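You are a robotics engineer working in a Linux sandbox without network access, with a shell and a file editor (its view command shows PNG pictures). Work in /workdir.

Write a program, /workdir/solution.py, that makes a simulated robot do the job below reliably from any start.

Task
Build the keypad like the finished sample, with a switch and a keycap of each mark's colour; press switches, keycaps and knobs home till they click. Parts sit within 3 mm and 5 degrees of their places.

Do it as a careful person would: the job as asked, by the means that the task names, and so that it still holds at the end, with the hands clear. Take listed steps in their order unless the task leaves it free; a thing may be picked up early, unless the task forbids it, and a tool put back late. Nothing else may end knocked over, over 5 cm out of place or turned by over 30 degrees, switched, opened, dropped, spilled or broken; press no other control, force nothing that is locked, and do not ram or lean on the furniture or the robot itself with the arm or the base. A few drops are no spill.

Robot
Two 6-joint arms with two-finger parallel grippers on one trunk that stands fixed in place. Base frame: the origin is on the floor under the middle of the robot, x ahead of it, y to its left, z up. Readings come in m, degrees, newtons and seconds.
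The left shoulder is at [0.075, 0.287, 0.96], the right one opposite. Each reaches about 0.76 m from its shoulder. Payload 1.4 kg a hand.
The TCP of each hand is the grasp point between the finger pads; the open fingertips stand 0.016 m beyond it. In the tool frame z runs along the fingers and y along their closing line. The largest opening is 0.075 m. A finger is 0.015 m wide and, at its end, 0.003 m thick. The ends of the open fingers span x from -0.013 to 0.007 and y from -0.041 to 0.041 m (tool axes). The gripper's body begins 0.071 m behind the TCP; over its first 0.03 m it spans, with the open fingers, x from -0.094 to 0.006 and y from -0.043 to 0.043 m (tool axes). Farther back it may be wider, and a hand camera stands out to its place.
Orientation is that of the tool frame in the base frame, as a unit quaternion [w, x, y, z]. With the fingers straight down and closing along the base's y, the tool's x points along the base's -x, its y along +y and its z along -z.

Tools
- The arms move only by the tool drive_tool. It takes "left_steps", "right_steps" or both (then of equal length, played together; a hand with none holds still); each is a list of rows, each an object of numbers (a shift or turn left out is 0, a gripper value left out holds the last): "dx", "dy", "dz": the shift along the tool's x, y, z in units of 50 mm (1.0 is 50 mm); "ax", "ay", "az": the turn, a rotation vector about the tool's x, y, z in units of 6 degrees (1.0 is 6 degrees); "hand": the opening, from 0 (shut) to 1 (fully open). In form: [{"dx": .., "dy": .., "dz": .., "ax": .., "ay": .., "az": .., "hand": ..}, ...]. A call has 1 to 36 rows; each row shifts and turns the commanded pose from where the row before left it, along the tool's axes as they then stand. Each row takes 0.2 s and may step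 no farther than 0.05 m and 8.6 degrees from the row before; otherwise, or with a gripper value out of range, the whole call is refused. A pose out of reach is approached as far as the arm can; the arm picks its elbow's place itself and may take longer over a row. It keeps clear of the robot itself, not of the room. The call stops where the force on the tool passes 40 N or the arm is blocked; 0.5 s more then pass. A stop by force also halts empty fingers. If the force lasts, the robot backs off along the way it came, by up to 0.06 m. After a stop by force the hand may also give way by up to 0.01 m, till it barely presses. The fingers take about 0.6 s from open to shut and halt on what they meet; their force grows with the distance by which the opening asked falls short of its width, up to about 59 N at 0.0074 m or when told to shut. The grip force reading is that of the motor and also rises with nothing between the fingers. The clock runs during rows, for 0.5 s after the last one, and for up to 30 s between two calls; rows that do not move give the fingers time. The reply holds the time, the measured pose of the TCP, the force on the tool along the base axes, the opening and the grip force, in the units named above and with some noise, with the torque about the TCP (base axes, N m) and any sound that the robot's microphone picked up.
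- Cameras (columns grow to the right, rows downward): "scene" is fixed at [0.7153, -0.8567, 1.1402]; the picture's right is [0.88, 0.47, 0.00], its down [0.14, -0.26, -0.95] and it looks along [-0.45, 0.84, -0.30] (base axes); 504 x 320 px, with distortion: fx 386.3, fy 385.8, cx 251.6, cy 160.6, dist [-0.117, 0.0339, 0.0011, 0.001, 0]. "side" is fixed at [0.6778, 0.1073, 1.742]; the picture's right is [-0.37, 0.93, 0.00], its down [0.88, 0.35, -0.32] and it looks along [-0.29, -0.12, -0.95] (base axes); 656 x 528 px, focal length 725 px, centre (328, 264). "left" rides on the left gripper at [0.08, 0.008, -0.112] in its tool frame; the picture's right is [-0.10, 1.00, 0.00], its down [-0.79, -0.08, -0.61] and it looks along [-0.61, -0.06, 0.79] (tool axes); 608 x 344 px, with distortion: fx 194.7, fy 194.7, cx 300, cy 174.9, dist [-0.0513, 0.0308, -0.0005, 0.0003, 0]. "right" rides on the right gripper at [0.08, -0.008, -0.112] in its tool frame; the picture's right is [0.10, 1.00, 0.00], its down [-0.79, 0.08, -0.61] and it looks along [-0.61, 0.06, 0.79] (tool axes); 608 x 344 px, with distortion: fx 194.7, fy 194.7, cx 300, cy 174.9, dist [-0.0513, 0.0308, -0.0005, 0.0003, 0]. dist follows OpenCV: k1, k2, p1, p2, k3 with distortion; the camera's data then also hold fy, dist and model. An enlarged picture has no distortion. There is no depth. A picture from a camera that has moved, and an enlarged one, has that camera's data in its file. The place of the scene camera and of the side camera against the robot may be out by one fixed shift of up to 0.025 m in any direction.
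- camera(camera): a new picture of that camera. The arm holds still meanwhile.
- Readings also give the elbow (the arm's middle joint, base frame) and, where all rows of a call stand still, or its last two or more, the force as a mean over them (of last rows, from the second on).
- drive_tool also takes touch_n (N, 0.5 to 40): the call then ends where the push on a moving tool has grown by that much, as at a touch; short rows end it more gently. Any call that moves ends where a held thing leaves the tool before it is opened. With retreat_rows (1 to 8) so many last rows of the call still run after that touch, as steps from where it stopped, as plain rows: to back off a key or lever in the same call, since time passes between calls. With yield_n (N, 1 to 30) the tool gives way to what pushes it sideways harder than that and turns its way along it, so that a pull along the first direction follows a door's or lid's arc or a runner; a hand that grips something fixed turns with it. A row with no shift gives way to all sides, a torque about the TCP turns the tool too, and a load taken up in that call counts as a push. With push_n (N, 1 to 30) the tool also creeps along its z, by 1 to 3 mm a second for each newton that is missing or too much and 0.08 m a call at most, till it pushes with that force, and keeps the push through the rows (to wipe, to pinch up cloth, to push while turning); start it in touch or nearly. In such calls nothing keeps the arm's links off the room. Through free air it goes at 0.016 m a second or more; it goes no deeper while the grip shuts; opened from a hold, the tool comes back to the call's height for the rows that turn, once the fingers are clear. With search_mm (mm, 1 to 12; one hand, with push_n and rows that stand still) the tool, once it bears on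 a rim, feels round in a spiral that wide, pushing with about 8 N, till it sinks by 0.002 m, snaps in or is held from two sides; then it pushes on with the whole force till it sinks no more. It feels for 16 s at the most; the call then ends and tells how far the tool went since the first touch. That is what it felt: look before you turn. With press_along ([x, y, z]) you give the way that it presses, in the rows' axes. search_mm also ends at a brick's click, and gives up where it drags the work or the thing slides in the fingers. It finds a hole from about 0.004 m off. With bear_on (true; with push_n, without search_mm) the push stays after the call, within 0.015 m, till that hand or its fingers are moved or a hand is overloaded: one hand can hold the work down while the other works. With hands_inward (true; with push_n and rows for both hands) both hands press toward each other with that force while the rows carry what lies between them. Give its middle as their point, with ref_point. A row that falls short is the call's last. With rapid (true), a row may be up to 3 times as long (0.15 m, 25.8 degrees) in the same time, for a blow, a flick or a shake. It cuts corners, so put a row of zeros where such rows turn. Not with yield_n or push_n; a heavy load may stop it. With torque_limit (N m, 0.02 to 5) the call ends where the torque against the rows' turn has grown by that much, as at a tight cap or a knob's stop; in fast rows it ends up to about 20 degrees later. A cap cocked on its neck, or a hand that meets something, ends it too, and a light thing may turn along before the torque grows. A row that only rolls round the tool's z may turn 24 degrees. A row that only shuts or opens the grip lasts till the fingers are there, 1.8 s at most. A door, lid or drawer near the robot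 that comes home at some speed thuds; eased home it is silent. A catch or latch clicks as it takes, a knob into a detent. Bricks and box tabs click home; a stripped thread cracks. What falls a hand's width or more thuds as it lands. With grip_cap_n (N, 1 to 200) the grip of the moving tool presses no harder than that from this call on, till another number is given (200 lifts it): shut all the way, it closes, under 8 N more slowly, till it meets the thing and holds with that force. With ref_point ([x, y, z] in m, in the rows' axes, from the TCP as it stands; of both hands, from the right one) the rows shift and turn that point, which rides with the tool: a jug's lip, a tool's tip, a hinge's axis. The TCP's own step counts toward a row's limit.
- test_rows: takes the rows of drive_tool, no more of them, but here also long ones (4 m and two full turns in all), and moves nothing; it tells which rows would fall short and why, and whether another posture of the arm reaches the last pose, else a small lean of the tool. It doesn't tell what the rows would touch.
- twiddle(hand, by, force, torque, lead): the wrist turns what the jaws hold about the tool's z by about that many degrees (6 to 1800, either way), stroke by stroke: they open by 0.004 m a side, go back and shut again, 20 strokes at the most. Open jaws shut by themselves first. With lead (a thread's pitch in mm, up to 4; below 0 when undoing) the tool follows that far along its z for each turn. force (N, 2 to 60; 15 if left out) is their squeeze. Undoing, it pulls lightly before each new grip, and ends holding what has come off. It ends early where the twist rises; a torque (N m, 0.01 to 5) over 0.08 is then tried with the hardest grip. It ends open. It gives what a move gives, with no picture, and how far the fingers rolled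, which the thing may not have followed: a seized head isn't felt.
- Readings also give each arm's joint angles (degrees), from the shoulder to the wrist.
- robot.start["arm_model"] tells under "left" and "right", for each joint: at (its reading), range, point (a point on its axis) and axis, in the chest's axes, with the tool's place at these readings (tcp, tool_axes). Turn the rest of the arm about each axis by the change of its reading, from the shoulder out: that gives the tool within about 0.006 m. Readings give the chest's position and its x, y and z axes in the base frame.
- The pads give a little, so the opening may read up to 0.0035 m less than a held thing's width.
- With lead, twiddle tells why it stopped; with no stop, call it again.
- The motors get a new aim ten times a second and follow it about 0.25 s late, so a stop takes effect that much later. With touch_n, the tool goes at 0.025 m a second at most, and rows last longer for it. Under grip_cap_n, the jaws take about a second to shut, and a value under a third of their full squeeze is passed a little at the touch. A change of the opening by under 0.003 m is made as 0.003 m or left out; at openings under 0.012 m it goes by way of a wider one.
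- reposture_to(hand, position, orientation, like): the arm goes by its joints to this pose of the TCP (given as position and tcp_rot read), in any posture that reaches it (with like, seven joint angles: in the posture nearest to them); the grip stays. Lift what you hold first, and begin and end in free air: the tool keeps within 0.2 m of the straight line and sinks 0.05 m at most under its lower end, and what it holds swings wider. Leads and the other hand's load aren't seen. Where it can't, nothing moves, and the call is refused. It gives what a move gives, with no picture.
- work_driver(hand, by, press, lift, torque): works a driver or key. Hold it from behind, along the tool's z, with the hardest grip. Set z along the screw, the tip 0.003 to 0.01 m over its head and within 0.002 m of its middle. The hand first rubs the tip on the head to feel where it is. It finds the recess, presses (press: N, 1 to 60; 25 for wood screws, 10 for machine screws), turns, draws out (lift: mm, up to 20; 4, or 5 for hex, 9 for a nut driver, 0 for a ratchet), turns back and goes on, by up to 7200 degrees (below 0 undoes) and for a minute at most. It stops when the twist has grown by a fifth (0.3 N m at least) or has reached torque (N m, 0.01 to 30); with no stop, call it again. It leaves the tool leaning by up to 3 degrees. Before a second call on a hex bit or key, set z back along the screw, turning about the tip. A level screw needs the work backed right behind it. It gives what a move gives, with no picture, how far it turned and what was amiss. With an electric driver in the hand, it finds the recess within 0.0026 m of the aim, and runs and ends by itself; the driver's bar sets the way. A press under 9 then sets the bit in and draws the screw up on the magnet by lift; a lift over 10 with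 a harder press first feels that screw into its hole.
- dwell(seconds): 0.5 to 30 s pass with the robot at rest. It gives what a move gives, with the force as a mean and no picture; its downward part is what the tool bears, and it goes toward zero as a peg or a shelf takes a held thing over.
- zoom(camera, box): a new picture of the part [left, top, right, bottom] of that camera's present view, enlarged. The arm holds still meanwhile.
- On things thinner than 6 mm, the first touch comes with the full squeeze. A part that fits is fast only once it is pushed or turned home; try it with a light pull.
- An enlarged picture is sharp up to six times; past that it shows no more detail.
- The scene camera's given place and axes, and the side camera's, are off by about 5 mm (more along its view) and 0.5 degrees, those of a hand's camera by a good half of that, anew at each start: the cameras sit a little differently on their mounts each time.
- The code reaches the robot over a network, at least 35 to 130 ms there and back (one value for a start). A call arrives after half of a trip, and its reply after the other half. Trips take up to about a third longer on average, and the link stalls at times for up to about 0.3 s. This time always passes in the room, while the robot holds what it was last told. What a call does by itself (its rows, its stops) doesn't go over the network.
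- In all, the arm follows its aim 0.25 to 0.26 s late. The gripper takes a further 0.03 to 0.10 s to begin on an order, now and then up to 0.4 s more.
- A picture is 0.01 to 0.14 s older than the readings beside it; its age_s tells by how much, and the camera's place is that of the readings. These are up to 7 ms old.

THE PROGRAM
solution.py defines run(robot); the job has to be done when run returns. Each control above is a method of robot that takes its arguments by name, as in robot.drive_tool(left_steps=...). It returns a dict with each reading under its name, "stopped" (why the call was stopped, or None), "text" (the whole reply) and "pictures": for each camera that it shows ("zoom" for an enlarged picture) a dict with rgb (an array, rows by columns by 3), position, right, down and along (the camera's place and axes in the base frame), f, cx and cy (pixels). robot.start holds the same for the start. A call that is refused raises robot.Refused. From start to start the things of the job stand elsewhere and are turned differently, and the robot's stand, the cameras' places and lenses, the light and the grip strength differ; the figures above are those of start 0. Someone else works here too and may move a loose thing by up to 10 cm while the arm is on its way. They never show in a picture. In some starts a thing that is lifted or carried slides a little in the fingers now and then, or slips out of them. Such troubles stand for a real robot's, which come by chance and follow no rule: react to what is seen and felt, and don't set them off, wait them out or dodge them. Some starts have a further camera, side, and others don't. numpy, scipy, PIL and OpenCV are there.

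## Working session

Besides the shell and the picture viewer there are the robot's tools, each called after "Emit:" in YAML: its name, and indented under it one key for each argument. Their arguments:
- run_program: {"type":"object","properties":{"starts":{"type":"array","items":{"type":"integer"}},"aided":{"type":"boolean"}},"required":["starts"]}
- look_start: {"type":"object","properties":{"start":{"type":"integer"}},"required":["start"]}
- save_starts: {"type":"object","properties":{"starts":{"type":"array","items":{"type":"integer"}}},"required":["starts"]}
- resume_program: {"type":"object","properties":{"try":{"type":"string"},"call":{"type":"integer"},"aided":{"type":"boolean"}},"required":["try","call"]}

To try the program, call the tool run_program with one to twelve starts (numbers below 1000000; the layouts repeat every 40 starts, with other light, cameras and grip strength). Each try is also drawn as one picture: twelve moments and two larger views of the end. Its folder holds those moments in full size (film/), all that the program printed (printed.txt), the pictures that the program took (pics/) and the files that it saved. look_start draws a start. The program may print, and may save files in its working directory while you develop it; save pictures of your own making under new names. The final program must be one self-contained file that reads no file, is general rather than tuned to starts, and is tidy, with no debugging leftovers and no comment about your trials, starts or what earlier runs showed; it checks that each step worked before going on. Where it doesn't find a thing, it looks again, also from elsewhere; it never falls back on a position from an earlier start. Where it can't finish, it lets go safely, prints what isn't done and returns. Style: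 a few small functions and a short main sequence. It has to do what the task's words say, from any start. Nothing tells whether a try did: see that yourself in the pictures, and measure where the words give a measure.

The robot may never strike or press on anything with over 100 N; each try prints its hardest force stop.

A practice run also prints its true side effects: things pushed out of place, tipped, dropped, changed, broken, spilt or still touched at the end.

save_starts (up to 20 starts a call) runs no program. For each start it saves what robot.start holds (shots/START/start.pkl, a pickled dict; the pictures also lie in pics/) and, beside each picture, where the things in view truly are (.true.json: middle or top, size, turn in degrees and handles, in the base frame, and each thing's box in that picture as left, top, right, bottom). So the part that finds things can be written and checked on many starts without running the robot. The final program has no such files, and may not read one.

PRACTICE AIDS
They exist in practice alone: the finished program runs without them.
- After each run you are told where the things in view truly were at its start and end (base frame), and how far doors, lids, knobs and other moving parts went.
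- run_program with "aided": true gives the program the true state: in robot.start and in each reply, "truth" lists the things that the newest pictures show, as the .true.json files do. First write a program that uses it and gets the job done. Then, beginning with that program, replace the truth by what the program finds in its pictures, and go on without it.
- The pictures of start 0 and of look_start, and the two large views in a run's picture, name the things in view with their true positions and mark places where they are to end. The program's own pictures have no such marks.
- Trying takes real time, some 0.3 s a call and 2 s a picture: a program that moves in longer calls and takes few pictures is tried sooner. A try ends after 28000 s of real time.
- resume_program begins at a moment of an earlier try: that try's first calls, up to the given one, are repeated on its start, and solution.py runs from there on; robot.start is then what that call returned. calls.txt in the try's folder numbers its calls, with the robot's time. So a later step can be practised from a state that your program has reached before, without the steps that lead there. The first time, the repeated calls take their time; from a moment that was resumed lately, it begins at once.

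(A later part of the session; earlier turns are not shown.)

```bash
cd /workdir/dev; sh mk.sh; wc -l prog.py; cat src/a_head.py src/b_view.py
```

```text
1664 prog.py
"""Builds the keypad with two arms, guided by the cameras on their wrists.

Things are found by fitting the edges of their shapes to the pictures. The hand, the part in it and
the seat are measured in one and the same picture, so the errors of the arm's readings drop out.
"""
import copy
from contextlib import contextmanager, suppress
from dataclasses import dataclass, replace
from functools import cached_property
from itertools import product

import cv2
import numpy as np
from scipy.optimize import linear_sum_assignment
from scipy.spatial import ConvexHull
from scipy.spatial.transform import Rotation

MM = 0.001
DEG = np.pi / 180
UP = np.array([0.0, 0.0, 1.0])
TABLE = 0.75
HUES = {"red": 4, "orange": 28, "yellow": 49, "green": 130, "blue": 216, "purple": 268}
BRASS = 38


class Setback(Exception):
    """A step did not work out, and the part has to be begun anew."""


# ---------------------------------------------------------------- poses and shapes

def rot(vector):
    return cv2.Rodrigues(np.array(vector, float))[0]


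def rotvec(R):
    return Rotation.from_matrix(R).as_rotvec()


def norm(vector):
    return np.linalg.norm(vector, axis=-1)


class Pose:
    def __init__(self, p=(0, 0, 0), R=np.eye(3)):
        self.p, self.R = np.array(p, float), np.array(R, float)

    def __matmul__(self, other):
        if isinstance(other, Pose):
            return Pose(self @ other.p, self.R @ other.R)
        return np.asarray(other) @ self.R.T + self.p

    @property
    def inv(self):
        return Pose(-self.R.T @ self.p, self.R.T)

    @property
    def yaw(self):
        return np.arctan2(self.R[1, 0], self.R[0, 0])

    @property
    def lean(self):
        return np.arccos(min(1.0, self.R[2, 2]))

    def moved(self, shift):
        return Pose(self.p + shift, self.R)

    def raised(self, height):
        return self.moved(height * UP)

    def turned(self, yaw):
        return Pose(self.p, self.R @ rot(yaw * UP))


def flat(x, y, z, yaw=0.0):
    return Pose((x, y, z), rot(yaw * UP))


def apart(a, b):
    return norm((a.p - b.p)[:2])


def turn_between(a, b):
    return norm(rotvec(a.R @ b.R.T))


def glide(start, end, pace, turn):
    """Poses that lead from one pose to another, in steps of at most so many metres and radians."""
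    step = start.inv @ end
    n = int(max(norm(step.p) / pace, norm(rotvec(step.R)) / turn)) + 1
    return [start @ Pose(step.p * k, rot(rotvec(step.R) * k)) for k in np.arange(1, n + 1) / n]


def ring(hx, hy, z, r=0.0, x=0.0, y=0.0):
    """Corners of a level rectangle with half sides hx and hy, rounded by r."""
    arc = np.linspace(0, np.pi / 2, 7 if r else 1)
    return [(x + a * (hx - r + r * np.cos(t)), y + b * (hy - r + r * np.sin(t)), z)
            for a, b, t in product((-1, 1), (-1, 1), arc)]


class Solid:
    """The convex hull of points given in millimetres. A shape is a list of solids."""

    def __init__(self, *rings, crease=25):
        self.points = np.unique(np.vstack(rings).round(4), axis=0) * MM
        hull = ConvexHull(self.points)
        face, corner = np.nonzero(hull.neighbors > np.arange(len(hull.neighbors))[:, None])
        sides = hull.equations[np.c_[face, hull.neighbors[face, corner]]]
        ends = self.points[hull.simplices[face[:, None], (corner[:, None] + [1, 2]) % 3]]
        bend = np.arccos(np.clip((sides[:, 0, :3] * sides[:, 1, :3]).sum(1), -1, 1)) / DEG
        self.sides, self.ends, self.sharp = sides[bend > 0.01], ends[bend > 0.01], bend[bend > 0.01] > crease
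        self.planes = np.unique(hull.equations.round(7), axis=0)

    def at(self, pose):
        solid, back = copy.copy(self), np.vstack([np.c_[pose.inv.R, pose.inv.p], [0, 0, 0, 1]])
        solid.points, solid.ends = pose @ self.points, pose @ self.ends
        solid.sides, solid.planes = self.sides @ back, self.planes @ back
        return solid

    def edges(self, eye):
        facing = (self.sides @ np.r_[eye, 1] > 0).sum(1)
        return self.ends[(facing == 1) | (facing == 2) & self.sharp]

    def hides(self, eye, points, grow):
        slope = (points - eye) @ self.planes[:, :3].T + 1e-12
        cut = (grow - self.planes @ np.r_[eye, 1]) / slope
        return np.where(slope < 0, cut, 0).max(1) < np.where(slope > 0, cut, 1).min(1).clip(None, 1)

    def clearance(self, points):
        return (points @ self.planes[:, :3].T + self.planes[:, 3]).max(-1)


def placed(shape, pose):
    return [solid.at(pose) for solid in shape]


def prism(hx, hy, z0, z1, r=0.0, x=0.0, y=0.0):
    return Solid(ring(hx, hy, z0, r, x, y), ring(hx, hy, z1, r, x, y))


def patch(hx, hy, z, r=0.0, x=0.0, y=0.0):
    return Solid(ring(hx, hy, z - 0.02, r, x, y), ring(hx, hy, z, r, x, y), crease=180)


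def fingers(opening):
    corners = [(7, 0, 15.3), (7, 2.8, 15.3), (-5, 0, 15.3), (-5, 2.8, 15.3), (6.3, 1.4, 16), (6.3, 2.1, 16),
               (-4.3, 1.4, 16), (-4.3, 2.1, 16), (7, 0, -6), (7, 6.5, -6), (-27.5, 0, -6), (-27.5, 6.5, -6)]
    return [Solid([(x, side * (y + opening / MM / 2), z) for x, y, z in corners], crease=180) for side in (-1, 1)]


PITCH = 19.05
SOCKETS = (np.arange(6) - 2.5) * PITCH
POSTS = (-76.0, 76.0)
CASE_FOOT = TABLE + 2 * MM
MARKS = [patch(7.04, 4.55, 14, x=x, y=-16.48) for x in SOCKETS]
CASE = ([prism(93.05, 24.05, 0, 14, 4.2)] + MARKS + [patch(7.17, 7.17, 14, x=x) for x in SOCKETS]
        + [Solid(ring(7.05, 0.01, 3.86, x=x, y=-24.05), ring(7.05, 0.01, 10.06, x=x, y=-24.05), crease=180)
           for x in SOCKETS]
        + [Solid(ring(3, 3, 14, 3, x), ring(3, 3, 32.3, 3, x), ring(1.9, 1.9, 33.4, 1.9, x)) for x in POSTS])


@dataclass(eq=False)
class Kind:
    """A sort of part. Lengths are in metres, heights are counted from the part's foot."""
    name: str
    shape: list
    turns: int      # in how many ways round it fits
    width: float    # between the fingers
    height: float
    grip: float     # height of the fingertips on it
    home: float = 0.0    # height of its foot in the case, once it is home
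    rim: float = 0.0     # how far above home it comes to rest if it misses its seat
    plunge: float = 0.0  # how far it may be lowered beyond that without being pressed
    clicks: bool = True
    hollow: bool = False  # whether the last solid of its shape is a hollow by which it can be told
    case: Pose = None    # for the case taken by a post: the case's own frame
    toppled: bool = False

    @cached_property
    def points(self):
        return np.vstack([solid.points for solid in self.shape])

    @property
    def face(self):
        """The height of the face that shows its colour from above."""
        return 0.0112 if self.name == "switch" else self.height

    @property
    def large(self):
        return self.name in ("bezel", "case")


def toppled(kind, lean, *hollow):
    """A sort of part as it lies when turned about its y axis by so many degrees, with a hollow in its foot."""
    shape = placed(kind.shape + list(hollow), Pose(R=rot([0, lean * DEG, 0])))
    low, high = np.percentile(np.vstack([solid.points for solid in shape]), [0, 100], axis=0)
    shape = placed(shape, Pose([-(low[0] + high[0]) / 2, 0, -low[2]]))
    return replace(kind, shape=shape, turns=kind.turns if lean == 180 else 1, height=high[2] - low[2], grip=0.0035,
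                   hollow=True, toppled=True)


SWITCH = Kind("switch", [prism(6.92, 6.92, 0.55, 5),
                         Solid(ring(7.8, 7.8, 5), ring(7.8, 7.8, 7), ring(6.62, 6.62, 11.2), crease=10),
                         prism(2.05, 0.68, 11.2, 15.05), prism(0.68, 2.05, 11.2, 15.05), patch(3.6, 3.6, 11.22)],
              4, 0.0156, 0.015, 0.0048, 0.0094, 0.0050, 0.006, hollow=True)
KEYCAP = Kind("keycap", [Solid(ring(9, 9, 0, 1.3), ring(8.72, 8.72, 4.2, 1.5), ring(7.22, 7.22, 9.5, 1.7), crease=40)],
              4, 0.018, 0.0095, 0.0028, 0.0204, 0.0042, 0.006)
BEZEL = Kind("bezel", [prism(93, 24, 0, 8, 4.2), patch(58.4, 10.33, 8, 1.5)]
             + [patch(3.4, 3.4, 8, 3.4, x) for x in POSTS],
             2, 0.048, 0.008, 0.0025, 0.014, 0.0194, 0.010, clicks=False)
KNOB = Kind("knob", [Solid(ring(9.98, 9.98, 0.49, 9.98), ring(9.98, 9.98, 15.18, 9.98), ring(9.42, 9.42, 16.11, 9.42),
                           crease=50)],
            24, 0.020, 0.016, 0.0055, 0.022, 0.0114, 0.009)
TOPPLED = ([toppled(SWITCH, lean) for lean in (78, 92, 106, 145)]
           + [toppled(KEYCAP, lean, patch(2.3, 2.3, -0.02)) for lean in (102, 180)]
           + [toppled(KNOB, lean, patch(3.1, 3.1, 0.47, 3.1)) for lean in (90, 180)])
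SEATS = [(kind, flat(x * MM, 0, kind.home))
         for kind, places in ((SWITCH, SOCKETS), (KEYCAP, SOCKETS), (BEZEL, [0]), (KNOB, POSTS)) for x in places]
FRAME = ([prism(93, 6.83, 0, 8, y=y) for y in (-17.17, 17.17)] + [prism(17.3, 24, 0, 8, x=x) for x in (-75.7, 75.7)])
SAMPLE = CASE + [solid for kind, seat in SEATS if kind is not SWITCH for solid in placed(kind.shape, seat)]
BOARD = prism(112, 62, -30, 42)  # room for the sample and the board beneath it, which juts out on one side


# ---------------------------------------------------------------- pictures

def grain(image, blur):
    """The direction of the edge at each pixel, as a vector of the doubled angle."""
    gx, gy = (cv2.Sobel(image, -1, i, 1 - i) / 8 for i in (1, 0))
    xx, xy, yy = ((a * b).sum(2) for a, b in ((gx, gx), (gx, gy), (gy, gy)))
    return cv2.GaussianBlur(np.dstack([xx - yy, 2 * xy]) / (xx + yy + 4.0 ** 2)[..., None], (0, 0), blur)


def stencil(pixels, normals):
    """What grain() gives for an outline, and the pixel of its upper left corner."""
    pixels = pixels.round().astype(int)
    corner = pixels.min(0)
    image = np.zeros((*(pixels.max(0) - corner + 1)[::-1], 2), np.float32)
    nx, ny = normals.T
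    np.add.at(image, tuple((pixels - corner).T[::-1]), np.c_[nx * nx - ny * ny, 2 * nx * ny] / len(pixels))
    return image, corner


def best_slide(scores):
    """Which of several maps of scores has the highest one, and how far from the map's middle (0 if none fits)."""
    k, row, column = np.unravel_index(np.argmax(scores), np.shape(scores))
    return k, (np.array([column, row]) - len(scores[k]) // 2) * (scores[k][row, column] > -1)


def hue_gap(a, b):
    return np.abs((a - b + 180) % 360 - 180)


class View:
    """A picture without distortion. Its screens are solids known to stand in the line of sight."""

    def __init__(self, picture, pose, screens=()):
        self.rgb, self.pose, self.screens = picture["rgb"], pose, list(screens)
        self.f, self.centre = picture["f"], np.array([picture["cx"], picture["cy"]]) - 0.5
        self.size = np.array(self.rgb.shape[1::-1])

    @cached_property
    def smooth(self):
        return cv2.GaussianBlur(self.rgb.astype(np.float32), (0, 0), 0.8)

    @cached_property
    def grain(self):
        return grain(self.smooth, 1.5)

    @cached_property
    def hues(self):
        """The hue of each pixel under white light; NaN where it has hardly any colour."""
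        pixels = self.smooth[::4, ::4].reshape(-1, 3) + 4
        cast = np.median(pixels / pixels.mean(1, keepdims=True), axis=0).astype(np.float32)
        hue, saturation, value = cv2.split(cv2.cvtColor(self.smooth / cast.clip(0.85, 1.15), cv2.COLOR_RGB2HSV))
        return np.where((saturation > 0.33) & (saturation * value > 20), hue, np.nan)

    def pixel(self, points):
        v = self.pose.inv @ points
        return v[..., :2] / np.maximum(v[..., 2:], MM) * self.f + self.centre

    def ground(self, pixel, height):
        ray = self.pose.R @ np.r_[pixel - self.centre, self.f]
        return self.pose.p + ray * (height - self.pose.p[2]) / min(ray[2], -1.0)

    def scale(self, point):
        return self.f / max((self.pose.inv @ point)[2], 0.07)

    def shows(self, points, border=3):
        pixels = self.pixel(points)
        seen = np.all((pixels > border) & (pixels < self.size - 1 - border), axis=1)
        for solid in self.screens:
            seen[seen] = ~solid.hides(self.pose.p, points[seen], 0.5 * MM)
        return seen

    def outline(self, shape, pose, step=4.0):
        """Points on the visible edges of a shape, in its own frame, with their normals in the picture."""
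        eye = pose.inv @ self.pose.p
        ends = np.vstack([solid.edges(eye) for solid in shape] + [np.zeros((1, 2, 3))])
        span = np.diff(self.pixel(pose @ ends), axis=1)[:, 0]
        length = np.minimum(norm(span), 2000) + 1e-9
        total = np.r_[0, np.cumsum(length)]
        at = np.arange(step / 2, total[-1], step)
        k = np.searchsorted(total, at) - 1
        points = ends[k, 0] + (ends[k, 1] - ends[k, 0]) * ((at - total[k]) / length[k])[:, None]
        seen = self.shows(pose @ points)
        for solid in shape:
            seen[seen] = ~solid.hides(eye, points[seen], -0.04 * MM)
        return points[seen], (span[k, ::-1] * [1, -1] / norm(span[k])[:, None])[seen]

    def match(self, shape, pose, reach):
        """How well a shape's outline suits the picture when slid by up to so many pixels, and the outline's middle."""
        points, normals = self.outline(shape, pose)
        if len(points) < 12:
            return np.full((2 * reach + 1, 2 * reach + 1), -1.0), self.centre
        pixels, field = self.pixel(pose @ points), cv2.copyMakeBorder(self.grain, *[reach] * 4, cv2.BORDER_CONSTANT)
        image, (x, y) = stencil(pixels, normals)
        window = field[y:y + image.shape[0] + 2 * reach, x:x + image.shape[1] + 2 * reach]
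        return cv2.matchTemplate(window, image, cv2.TM_CCORR), pixels.mean(0)

    def align(self, shape, poses, reach):
        """Of the poses, each slid by up to so many pixels, the one whose outline suits the picture best."""
        scores, middles = zip(*(self.match(shape, pose, reach) for pose in poses))
        k, slide = best_slide(scores)
        a, b = (np.r_[middles[k] - self.centre + shift, self.f] for shift in (0, slide))
        return self.pose @ Pose(R=rot(np.cross(a / norm(a), b / norm(b)))) @ self.pose.inv @ poses[k]

    def nearest_edges(self, pixels, normals, reach):
        """How far along each normal the next edge lies, and how clear it is (0 to 1)."""
        steps = np.arange(-reach - 2, reach + 3)
        across, along = pixels[:, None] + steps[:, None] * normals[:, None], normals[:, None, ::-1] * [1, -1]
        profile = sum(cv2.remap(self.smooth, (across + k * along).astype(np.float32), None, cv2.INTER_LINEAR,
                                borderMode=cv2.BORDER_REPLICATE) for k in (-2, 0, 2)) / 3
        slope = norm(profile[:, 2:] - profile[:, :-2])
        before, peak, after = slope[:, :-2], slope[:, 1:-1], slope[:, 2:]
        clear = peak ** 2 / (peak ** 2 + 10 ** 2) * ((peak >= before) & (peak > after))
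        pick = np.arange(len(pixels)), np.argmax(clear * peak ** 0.3 * np.exp(-(steps[2:-2] / reach) ** 2), axis=1)
        fine = 0.5 * (before - after)[pick] / np.minimum((before + after - 2 * peak)[pick], -1e-6)
        return steps[2:-2][pick[1]] + fine.clip(-1, 1), clear[pick]

    def refine(self, shape, prior, shift, turn, reaches=(8, 6, 4, 3, 2)):
        """Draws a shape onto the edges in the picture, allowing for about that much shift and turn.

        Returns the pose and the share of the outline that lies on an edge.
        """
        pose, stiffness = prior, np.diag(np.r_[shift * np.ones(3), turn * np.ones(3)] ** -2)
        for reach in reaches:
            points, normals = self.outline(shape, pose)
            if len(points) < 12:
                return prior, 0.0
            pixels = self.pixel(pose @ points)
            offset, clear = self.nearest_edges(pixels, normals, reach)
            edges = pixels + offset[:, None] * normals
            for _ in range(3):
                local, drift = self.pose.inv @ pose, prior.inv @ pose
                v = local @ points
                miss = ((edges - self.pixel(pose @ points)) * normals).sum(1)
                pull = np.c_[normals, -(normals * v[:, :2]).sum(1) / v[:, 2]] * (self.f / v[:, 2:]) @ local.R
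                J = np.c_[pull, np.cross(points, pull)]
                weighted = J.T * (clear / (1 + (5 * miss / reach) ** 2) / 0.8 ** 2)
                step = np.linalg.solve(weighted @ J + stiffness,
                                       weighted @ miss - stiffness @ np.r_[drift.p, rotvec(drift.R)])
                pose = pose @ Pose(step[:3], rot(step[3:]))
        return pose, float(np.mean(clear * (np.abs(miss) < 1)))

    def backing(self, shape, pose):
        """The share of the outline of a shape's last solid that lies on an edge; NaN if that is hidden."""
        points, normals = self.outline(shape, pose, 1.5)
        own = shape[-1].clearance(points) < 1e-6
        if own.sum() < 8:
            return np.nan
        offset, clear = self.nearest_edges(self.pixel(pose @ points[own]), normals[own], 2)
        return float(np.mean(clear * (np.abs(offset) < 1.2)))

    def mask(self, shape, pose):
        image = np.zeros(self.rgb.shape[:2], np.uint8)
        for solid in shape:
            corners = self.pixel(pose @ solid.points).clip(-5000, 5000).round().astype(np.int32)
            cv2.fillConvexPoly(image, cv2.convexHull(corners), 1)
        return image > 0

    def hue(self, shape, pose, share=0.25):
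        """The prevailing hue within a shape's outline, taken where glare pales it least; NaN if too little has one."""
        inside = self.mask(shape, pose)
        coloured = inside & np.isfinite(self.hues)
        if coloured.sum() < max(4, share * inside.sum()):
            return np.nan
        hues, pixels = (self.hues[coloured] + 40) % 360 - 40, self.smooth[coloured]
        purity = np.ptp(pixels, axis=1) / (pixels.max(1) + 40) * (np.abs(hues - np.median(hues)) < 30)
        return float(np.median(hues[purity >= np.percentile(purity, 75)]))
```

```bash
cd /workdir/dev; cat src/c_find.py src/d_arm.py
```

```text
# ---------------------------------------------------------------- finding things

@dataclass(eq=False)
class Part:
    kind: Kind
    colour: str
    pose: Pose
    quality: float

    @property
    def label(self):
        return self.kind.name, self.colour


AREA = np.array([[0.18, -0.48], [0.74, 0.62]])
PROPPED = 8 * DEG  # a part that leans more than this has come to rest against something


def slab_outlines(view, cell=2.5 * MM):
    """Places on the table, as (x, y, yaw), where the picture hints at the outline of a keypad."""
    xs, ys = np.meshgrid(np.arange(*AREA[:, 0], cell), np.arange(*AREA[:, 1], cell))
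    points = np.dstack([xs, ys, np.full_like(xs, TABLE + 0.014)])
    seen = view.shows(points.reshape(-1, 3), 6).reshape(xs.shape)
    x, y, w, h = cv2.boundingRect(seen.astype(np.uint8))
    xs, ys, points, seen = (a[y:y + max(h, 1), x:x + max(w, 1)] for a in (xs, ys, points, seen))
    top = cv2.remap(view.smooth, view.pixel(points).astype(np.float32), None, cv2.INTER_LINEAR)
    field = cv2.copyMakeBorder(grain(top, 1.2) * seen[..., None], *[50] * 4, cv2.BORDER_CONSTANT)
    rim = np.array([(x, 24 * s, 0, 1) for x in range(-90, 91, 3) for s in (-1, 1)]
                   + [(93 * s, y, 1, 0) for y in np.arange(-21, 22, 1.5) for s in (-1, 1)])
    best, yaws = np.zeros(xs.shape), np.zeros(xs.shape)
    for yaw, scale in product(np.arange(0, 180, 5) * DEG, (0.92, 1.0, 1.08)):
        R = rot(yaw * UP)[:2, :2]
        image, (x, y) = stencil(rim[:, :2] @ R.T * scale * MM / cell, rim[:, 2:] @ R.T)
        score = cv2.matchTemplate(field, image, cv2.TM_CCORR)[50 + y:, 50 + x:][:xs.shape[0], :xs.shape[1]]
        yaws[score > best], best = yaw, np.maximum(best, score)
    for _ in range(8):
        at = np.unravel_index(best.argmax(), best.shape)
        if best[at] < 0.2:
            break
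        yield xs[at], ys[at], yaws[at]
        best[np.hypot(xs - xs[at], ys - ys[at]) < 0.02] = 0


def coloured(view, pose):
    """Whether several colours show within the outline of a keypad."""
    hues = view.hues[view.mask([prism(58, 24, 0, 20)], pose)]
    shown = [np.sum(hue_gap(hues, hue) < 12) > 12 * (view.scale(pose.p) * MM) ** 2 for hue in HUES.values()]
    return sum(shown) >= 4


def find_slabs(view, shapes):
    """The best fit in a picture, as (pose, quality), of each of the named shapes that it shows."""
    fits = []
    for (x, y, yaw), (name, shape) in product(slab_outlines(view), shapes.items()):
        for half_turn in (0,) if name == "bezel" else (0, np.pi):
            guess = flat(x, y, CASE_FOOT, yaw + half_turn)
            pose = view.align(shape, [guess.turned(k * DEG) for k in (-3, 0, 3)], 14)
            pose, quality = view.refine(shape, pose, 0.015, 3 * DEG, (10, 8, 6, 4, 3, 2))
            if abs(pose.p[2] - TABLE) < 0.04 and pose.lean < 9 * DEG and (name == "bezel") != coloured(view, pose):
                fits.append((quality * view.shows(pose @ shape[0].points + 0.015 * UP).mean() ** 0.3, name, pose))
    found = {}
    for quality, name, pose in sorted(fits, key=lambda fit: -fit[0]):
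        if quality > 0.5 and name not in found and all(apart(pose, other) > 0.045 for other, _ in found.values()):
            found[name] = pose, quality
    return found


def colour_spots(view, covered):
    """Places on the table where the picture shows a patch of colour of about a part's size."""
    hues = np.where(covered, np.nan, view.hues)
    spots = []
    for hue, spread in ((0, 14), (42, 28), (134, 45), (218, 25), (268, 25)):
        mask = cv2.morphologyEx((hue_gap(hues, hue) <= spread).astype(np.uint8), cv2.MORPH_CLOSE, np.ones((3, 3)))
        _, _, stats, middles = cv2.connectedComponentsWithStats(mask)
        for (_, _, w, h, area), middle in zip(stats[1:], middles[1:]):
            spot = view.ground(middle, TABLE + 0.007)
            scale = view.scale(spot) * MM
            inside = np.all((spot[:2] > AREA[0]) & (spot[:2] < AREA[1]))
            if inside and area > max(20, 35 * scale ** 2) and max(w, h) < 70 * scale:
                spots.append(spot)
    return spots


def doubt(kind):
    """How far a part at rest may be turned from where it is expected, about its three axes."""
    return np.array([1.2, 4 if kind.toppled else 1.2, 0.01 if kind.turns > 4 else 4]) * DEG


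def fit_part(view, kind, spot, quarter=0, propped=False):
    """A part of a given sort, turned within one quarter of the circle, fitted to a spot of colour; or None."""
    yaws = [0] if kind.turns > 4 else range(90 * quarter, 90 * quarter + 90, 9)
    reach = int(9 * MM * view.scale(spot)) + 2
    pose = view.align(kind.shape, [flat(*spot[:2], TABLE, yaw * DEG) for yaw in yaws], reach)
    sway = doubt(kind) + propped * np.array([PROPPED, PROPPED, 0])
    pose, quality = view.refine(kind.shape, pose, 0.01, sway, (6, 4, 3, 2) if reach > 20 or propped else (4, 3, 2))
    hue, brass = view.hue(kind.shape, pose, 0.12 if kind.toppled else 0.25), kind.name == "knob"
    if quality < 0.4 or np.isnan(hue) or brass and hue_gap(hue, BRASS) > 7 or propped and pose.lean < PROPPED:
        return None
    if kind.hollow and kind.turns > 1 and not view.backing(kind.shape, pose) > 0.55:
        return None
    return Part(kind, "brass" if brass else min(HUES, key=lambda name: hue_gap(HUES[name], hue)), pose, quality)


def merit(view, part, stain):
    """How well a part explains a patch of colour: by its edges, by the pixels that it covers and by its hollow."""
    shape, pose = part.kind.shape, part.pose
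    painted = view.mask(shape, pose)
    if part.kind.name == "switch":
        base, body = (norm(pose @ solid.points.mean(0) - view.pose.p) for solid in shape[:2])
        painted = view.mask(shape[1:], pose) & ~(view.mask(shape[:1], pose) & (base < body))
    hollow = np.nan_to_num(view.backing(shape, pose) - 0.35) if part.kind.hollow else 0.0
    return part.quality + np.sum(painted & stain) / np.sum(painted | stain) + 0.4 * hollow - 0.6 * pose.lean


def identify(view, spot, upset):
    """The part at a spot of colour, if any. Those that are upset, given by name and colour, may lie any way up."""
    part = fit_part(view, SWITCH, spot) or surest(fit_part(view, kind, spot) for kind in (KEYCAP, KNOB))
    hue = view.hue([prism(6, 6, -3, 3)], Pose(spot), 0.1)
    names = {name for name, colour in upset if hue_gap(hue, HUES.get(colour, BRASS)) < 15}
    if names:
        stain = (hue_gap(view.hues, hue) < 18) & view.mask([prism(14, 14, -7, 14, 14)], Pose(spot))
        parts = [part] + [fit_part(view, kind, spot, quarter) for kind in TOPPLED if kind.name in names
                          for quarter in range(4 if kind.turns == 1 else 1)]
        parts += [fit_part(view, kind, spot, propped=True) for kind in (SWITCH, KEYCAP, KNOB) if kind.name in names]
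        part = max(filter(None, parts), key=lambda part: merit(view, part, stain), default=None)
    return part and replace(part, quality=part.quality * min(1.0, view.scale(spot) / 2500) ** 0.5)


def surest(parts):
    return max(filter(None, parts), key=lambda part: part.quality, default=None)


def find_parts(view, covered, upset):
    """The small parts in a picture. Upset ones may touch others, so the colour that is left over is tried again."""
    parts = []
    for _ in range(2 if upset else 1):
        found = filter(None, (identify(view, spot, upset) for spot in colour_spots(view, covered)))
        for part in sorted(found, key=lambda part: -part.quality):
            if all(apart(part.pose, other.pose) > 0.014 for other in parts):
                parts.append(part)
                covered = covered | widened(view.mask(part.kind.shape, part.pose))
    return parts


def widened(mask):
    return cv2.dilate(mask.astype(np.uint8), np.ones((3, 3))) > 0


# ---------------------------------------------------------------- the arms

BASES = {"left": np.array([0.06, 0.3, 0.96]), "right": np.array([0.06, -0.3, 0.96])}
STIFFNESS = np.array([80, 80, 80, 10, 10, 10.0])
TIP = np.array([6.3, 0, 15.7]) * MM
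FULL_OPENING = 0.075
USUAL_LAG = np.array([0, 0, -3 * MM, 0, 0, 0])
LAG_RANGE = np.r_[[8 * MM] * 3, [5 * DEG] * 3]
CLEAR = TABLE + 0.065


def tool(heading, tilt):
    """The hand's axes with the fingers down, then swung by tilt towards the heading."""
    return rot(heading * UP) @ rot([0, -tilt, 0]) @ np.diag([-1.0, 1, -1])


def wrist_for(side, pose):
    """The wrist's place from the shoulder, and the angle by which the arm is swung to the left."""
    wrist = pose @ [-0.044, 0, -0.1662] - BASES[side]
    return wrist, np.arctan2(wrist[1], wrist[0])


def joints_for(side, pose):
    wrist, swing = wrist_for(side, pose)
    R = rot(-swing * UP) @ pose.R
    yaw, pitch = np.arcsin(np.clip(R[1, 2], -1, 1)), np.arctan2(-R[2, 2], R[0, 2])
    across = (rot([0, pitch, 0]) @ rot(yaw * UP)).T @ R[:, 1]
    out, up = np.hypot(*wrist[:2]) - 0.02 - 0.074 * np.cos(pitch), wrist[2] + 0.074 * np.sin(pitch)
    upper, fore, span = 0.264, np.hypot(0.245, 0.06), np.hypot(out, up)
    shoulder = np.pi / 2 - np.arctan2(up, out) - corner_angle(upper, span, fore)
    elbow = np.pi - corner_angle(upper, fore, span) + np.arctan2(0.06, 0.245)
    roll = np.arctan2(across[2], across[1])
    return np.array([swing, shoulder, elbow, pitch - shoulder - elbow + np.pi / 2, yaw, roll])


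def corner_angle(a, b, opposite):
    return np.arccos(np.clip((a * a + b * b - opposite * opposite) / (2 * a * b), -1, 1))


def pose_for(side, q):
    pose = Pose(BASES[side])
    for turn, link in (([0, 0, q[0]], [0.02, 0, 0]), ([0, q[1], 0], [0, 0, 0.264]),
                       ([0, q[2] - np.pi / 2, 0], [0.245, 0, 0.06]), ([0, q[3], 0], [0.074, 0, 0]),
                       ([0, 0, q[4]], [0, 0, 0]), ([q[5], 0, 0], [0.1662, 0, -0.044])):
        pose = pose @ Pose(R=rot(turn)) @ Pose(link)
    return pose @ Pose(R=rot([0, np.pi / 2, 0]))


class Arm:
    """One arm. aim is the commanded pose, tcp the one that is read, hand the best guess at the true one."""

    def __init__(self, robot, side):
        self.robot, self.side = robot, side
        self.skew, self.skews = np.zeros(3), []
        self.lag, self.shortfalls, self.balked = USUAL_LAG, 0, []
        self.holding, self.held, self.clicks, self.parked = None, None, 0, False
        self.read(robot.start)
        self.aim = self.tcp
        self.lens = picture = robot.start["pictures"][side]
        axes = Rotation.from_matrix(np.array([picture["right"], picture["down"], picture["along"]]).T)
        self.mount = self.tcp.inv @ Pose(picture["position"], axes.as_matrix())

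    def read(self, reply):
        w, x, y, z = reply[self.side + "_tcp_rot"]
        self.tcp = Pose(reply[self.side + "_position"], Rotation.from_quat([x, y, z, w]).as_matrix())
        self.opening, self.joints = reply[self.side + "_width"], list(reply[self.side + "_joint angles"])
        heard = str(reply.get("heard"))
        self.clicks += heard.count("snap") + heard.count("click") - heard.count("pop")

    def swing(self, pose):
        return rot(wrist_for(self.side, pose)[1] * UP)

    def hand_at(self, tcp):
        """The hand's true pose for one that is read. The joints' errors tilt it by a skew that swings with the arm."""
        return Pose(tcp.p, rot(self.swing(tcp) @ self.skew) @ tcp.R)

    def tcp_for(self, hand):
        return Pose(hand.p, rot(self.swing(hand) @ -self.skew) @ hand.R)

    @property
    def hand(self):
        return self.hand_at(self.tcp)

    def send(self, rows):
        reply = self.robot.drive_tool(**{self.side + "_steps": rows})
        self.read(reply)
        self.parked = False
        self.shortfalls += "out of reach" in reply["text"]
        if reply["stopped"]:
            self.aim = self.tcp
        return not reply["stopped"]

    def drive(self, path, rest=1, opening=None):
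        """Leads the aim through the poses. False if the arm was stopped on the way."""
        rows = []
        for pose in path:
            for goal in glide(self.aim, pose, 0.045, 0.14):
                row, self.aim = self.aim.inv @ goal, goal
                values = np.r_[row.p / 0.05, rotvec(row.R) / (6 * DEG)].tolist()
                rows.append(dict(zip(("dx", "dy", "dz", "ax", "ay", "az"), values)))
        rows += [{"dx": 0.0} for _ in range(rest)]
        if opening is not None:
            rows[0]["hand"] = min(1.0, opening / FULL_OPENING)
        finished = all(self.send(rows[k:k + 36]) for k in range(0, len(rows), 36))
        if self.holding and self.opening < 0.4 * self.holding.kind.width:
            self.holding = None
            raise Setback("it slipped out of the fingers")
        return finished

    def grip(self, opening):
        self.send([{"hand": min(1.0, opening / FULL_OPENING)}])

    def lift(self, height, pace=0.012):
        return self.drive(glide(self.aim, self.aim.raised(height), pace, 1))

    def settle(self):
        """Goes down in short steps until the hand no longer follows."""
        for _ in range(5):
            height = self.tcp.p[2]
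            if not self.lift(-0.007) or height - self.tcp.p[2] < 0.003:
                return

    def bottom(self, tcp):
        """The height of the lowest point of the fingers and of what they hold."""
        points = np.vstack([TIP, self.held @ self.holding.kind.points]) if self.holding else TIP[None]
        return (self.hand_at(tcp) @ points)[:, 2].min()

    def rise(self, level=CLEAR):
        if self.bottom(self.tcp) < level - 0.008:
            self.lift(level + 4 * MM - self.bottom(self.aim))

    def travel(self, hand, opening=None):
        """Rises clear of the things on the table, then swings the joints to a pose in free air."""
        goal = self.tcp_for(hand)
        for _ in range(4):
            self.rise(min(CLEAR, self.bottom(goal)) if apart(goal, self.tcp) < 0.03 else CLEAR)
            start, end = joints_for(self.side, self.aim), joints_for(self.side, goal)
            n = int(max(np.abs(end - start).max() / 0.09, norm(goal.p - self.aim.p) / 0.03)) + 1
            floors = np.linspace(self.bottom(self.aim), self.bottom(goal), n + 1)[1:]
            path = [pose_for(self.side, q) for q in np.linspace(start, end, n + 1)[1:]]
            path = [pose.raised(max(0, z - self.bottom(pose))) for pose, z in zip(path, floors)]
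            if self.drive(path, 2, opening) and self.on_aim():
                return
        self.balked.append(hand)
        raise Setback("the arm does not get there")

    def on_aim(self):
        """Whether the hand is where it was sent. If not, the aim is set anew to where it is."""
        if not self.shortfalls and norm(self.aim.p - self.tcp.p) < 0.02 and turn_between(self.aim, self.tcp) < 7 * DEG:
            return True
        self.aim, self.lag, self.shortfalls = self.tcp, USUAL_LAG, 0
        x, y, z, w = Rotation.from_matrix(self.tcp.R).as_quat().tolist()
        with suppress(self.robot.Refused):
            self.read(self.robot.reposture_to(hand=self.side, position=self.tcp.p.tolist(), orientation=[w, x, y, z],
                                              like=self.joints))
        return False

    def approach(self, hand):
        """Comes down on a pose, always by the same loop, so that the joints lag by the same amount."""
        goal = self.tcp_for(hand)
        end = Pose(goal.p + self.lag[:3], rot(self.lag[3:]) @ goal.R)
        sideways = self.swing(end)[:, 1]
        loop = ((10, 26), (10, 26), (4, 25), (0, 22), (0, 17), (0, 12), (0, 8), (0, 4), (0, 0))
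        out = [self.aim.raised(h) for h in (0.012, 0.024)] if self.aim.p[2] < end.p[2] + 0.02 else []
        if not self.drive(out + [end.moved((side * sideways + up * UP) * MM) for side, up in loop]):
            raise Setback("the arm is blocked")
        if self.shortfalls > 1:
            raise Setback("it is out of reach this way")

    def learn(self, gain, touching=False):
        """Takes note of how far the last approach ended from its aim."""
        lag = np.r_[self.aim.p - self.tcp.p, rotvec(self.aim.R @ self.tcp.R.T)]
        lag = self.lag + gain * (lag - self.lag) * ([1, 1, 0, 0, 0, 0] if touching else 1)
        self.lag = np.clip(lag, USUAL_LAG - LAG_RANGE, USUAL_LAG + LAG_RANGE)

    def yielding(self, force):
        """How far the joints give when the fingertips bear on something with a force."""
        q = joints_for(self.side, self.tcp)
        here = pose_for(self.side, q) @ TIP
        levers = np.array([pose_for(self.side, q + step) @ TIP - here for step in np.eye(6) * 1e-6]) / 1e-6
        return levers @ force / STIFFNESS

    def press(self, newtons, rub=0.0):
        """Presses straight down on what the hand touches, circling by rub, and lets off again."""
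        start, q, give = self.aim, joints_for(self.side, self.aim), self.yielding(-newtons * UP)
        give *= min(1.0, 0.14 / norm(pose_for(self.side, q + give).p - self.tcp.p))
        ramp = [pose_for(self.side, q + give * k) for k in (0.15, 0.3, 0.45, 0.6, 0.75, 0.9, 1)]
        circle = [ramp[-1].moved(rot(k * UP)[:, 0] * rub) for k in range(13 if rub else 2)]
        if not self.drive(ramp + circle + ramp[::-2] + [start], rest=0):
            self.aim = self.tcp

    def look(self, point, zoom):
        camera = self.hand @ self.mount
        whole = View(self.lens, camera)
        half = whole.size / zoom / 2
        middle = np.clip(whole.pixel(point), half, whole.size - half)
        reply = self.robot.zoom(camera=self.side, box=np.r_[middle - half, middle + half].tolist())
        if self.side + "_position" in reply:
            self.read(reply)
        return View(reply["pictures"]["zoom"], self.hand @ self.mount, placed(fingers(self.opening), self.hand))

    def level(self, pose):
        """Learns the skew from a thing that lies level and is seen at a pose. Returns how that moves what was seen."""
        before, skew = self.hand, self.skew + np.cross(pose.R[:, 2], UP) @ self.swing(self.tcp)
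        if norm(skew) < 10 * DEG:
            self.skews.append(skew)
            self.skew = np.median(self.skews[-5:], axis=0)
        return self.hand @ before.inv

    def picture_fingers(self):
        """Pictures of the fingers at three openings, each with their shape, in the hand's frame."""
        shots = []
        for opening in (0.05, 0.035, 0.02):
            self.grip(opening)
            view = self.look(self.hand @ [0, 0, 0.008], 6)
            view.pose, view.screens = self.mount, []
            shots.append((view, fingers(self.opening)))
        return shots

    def place_camera(self, shots):
        """Corrects the camera's place on the hand by where it sees the fingers."""
        guesses = [Pose(self.mount.p * k) for k in np.linspace(-0.08, 0.08, 33)]
        k, slide = best_slide([sum(view.match(shape, guess, 60)[0] for view, shape in shots) for guess in guesses])
        guess = guesses[k].moved(self.mount.R[:, :2] @ slide / shots[0][0].scale(guesses[k].p))
        offsets = [view.refine(shape, guess, MM, 0.05 * DEG, (3, 2))[0].p for view, shape in shots]
        self.mount = self.mount.moved(-np.median(offsets, axis=0))
```

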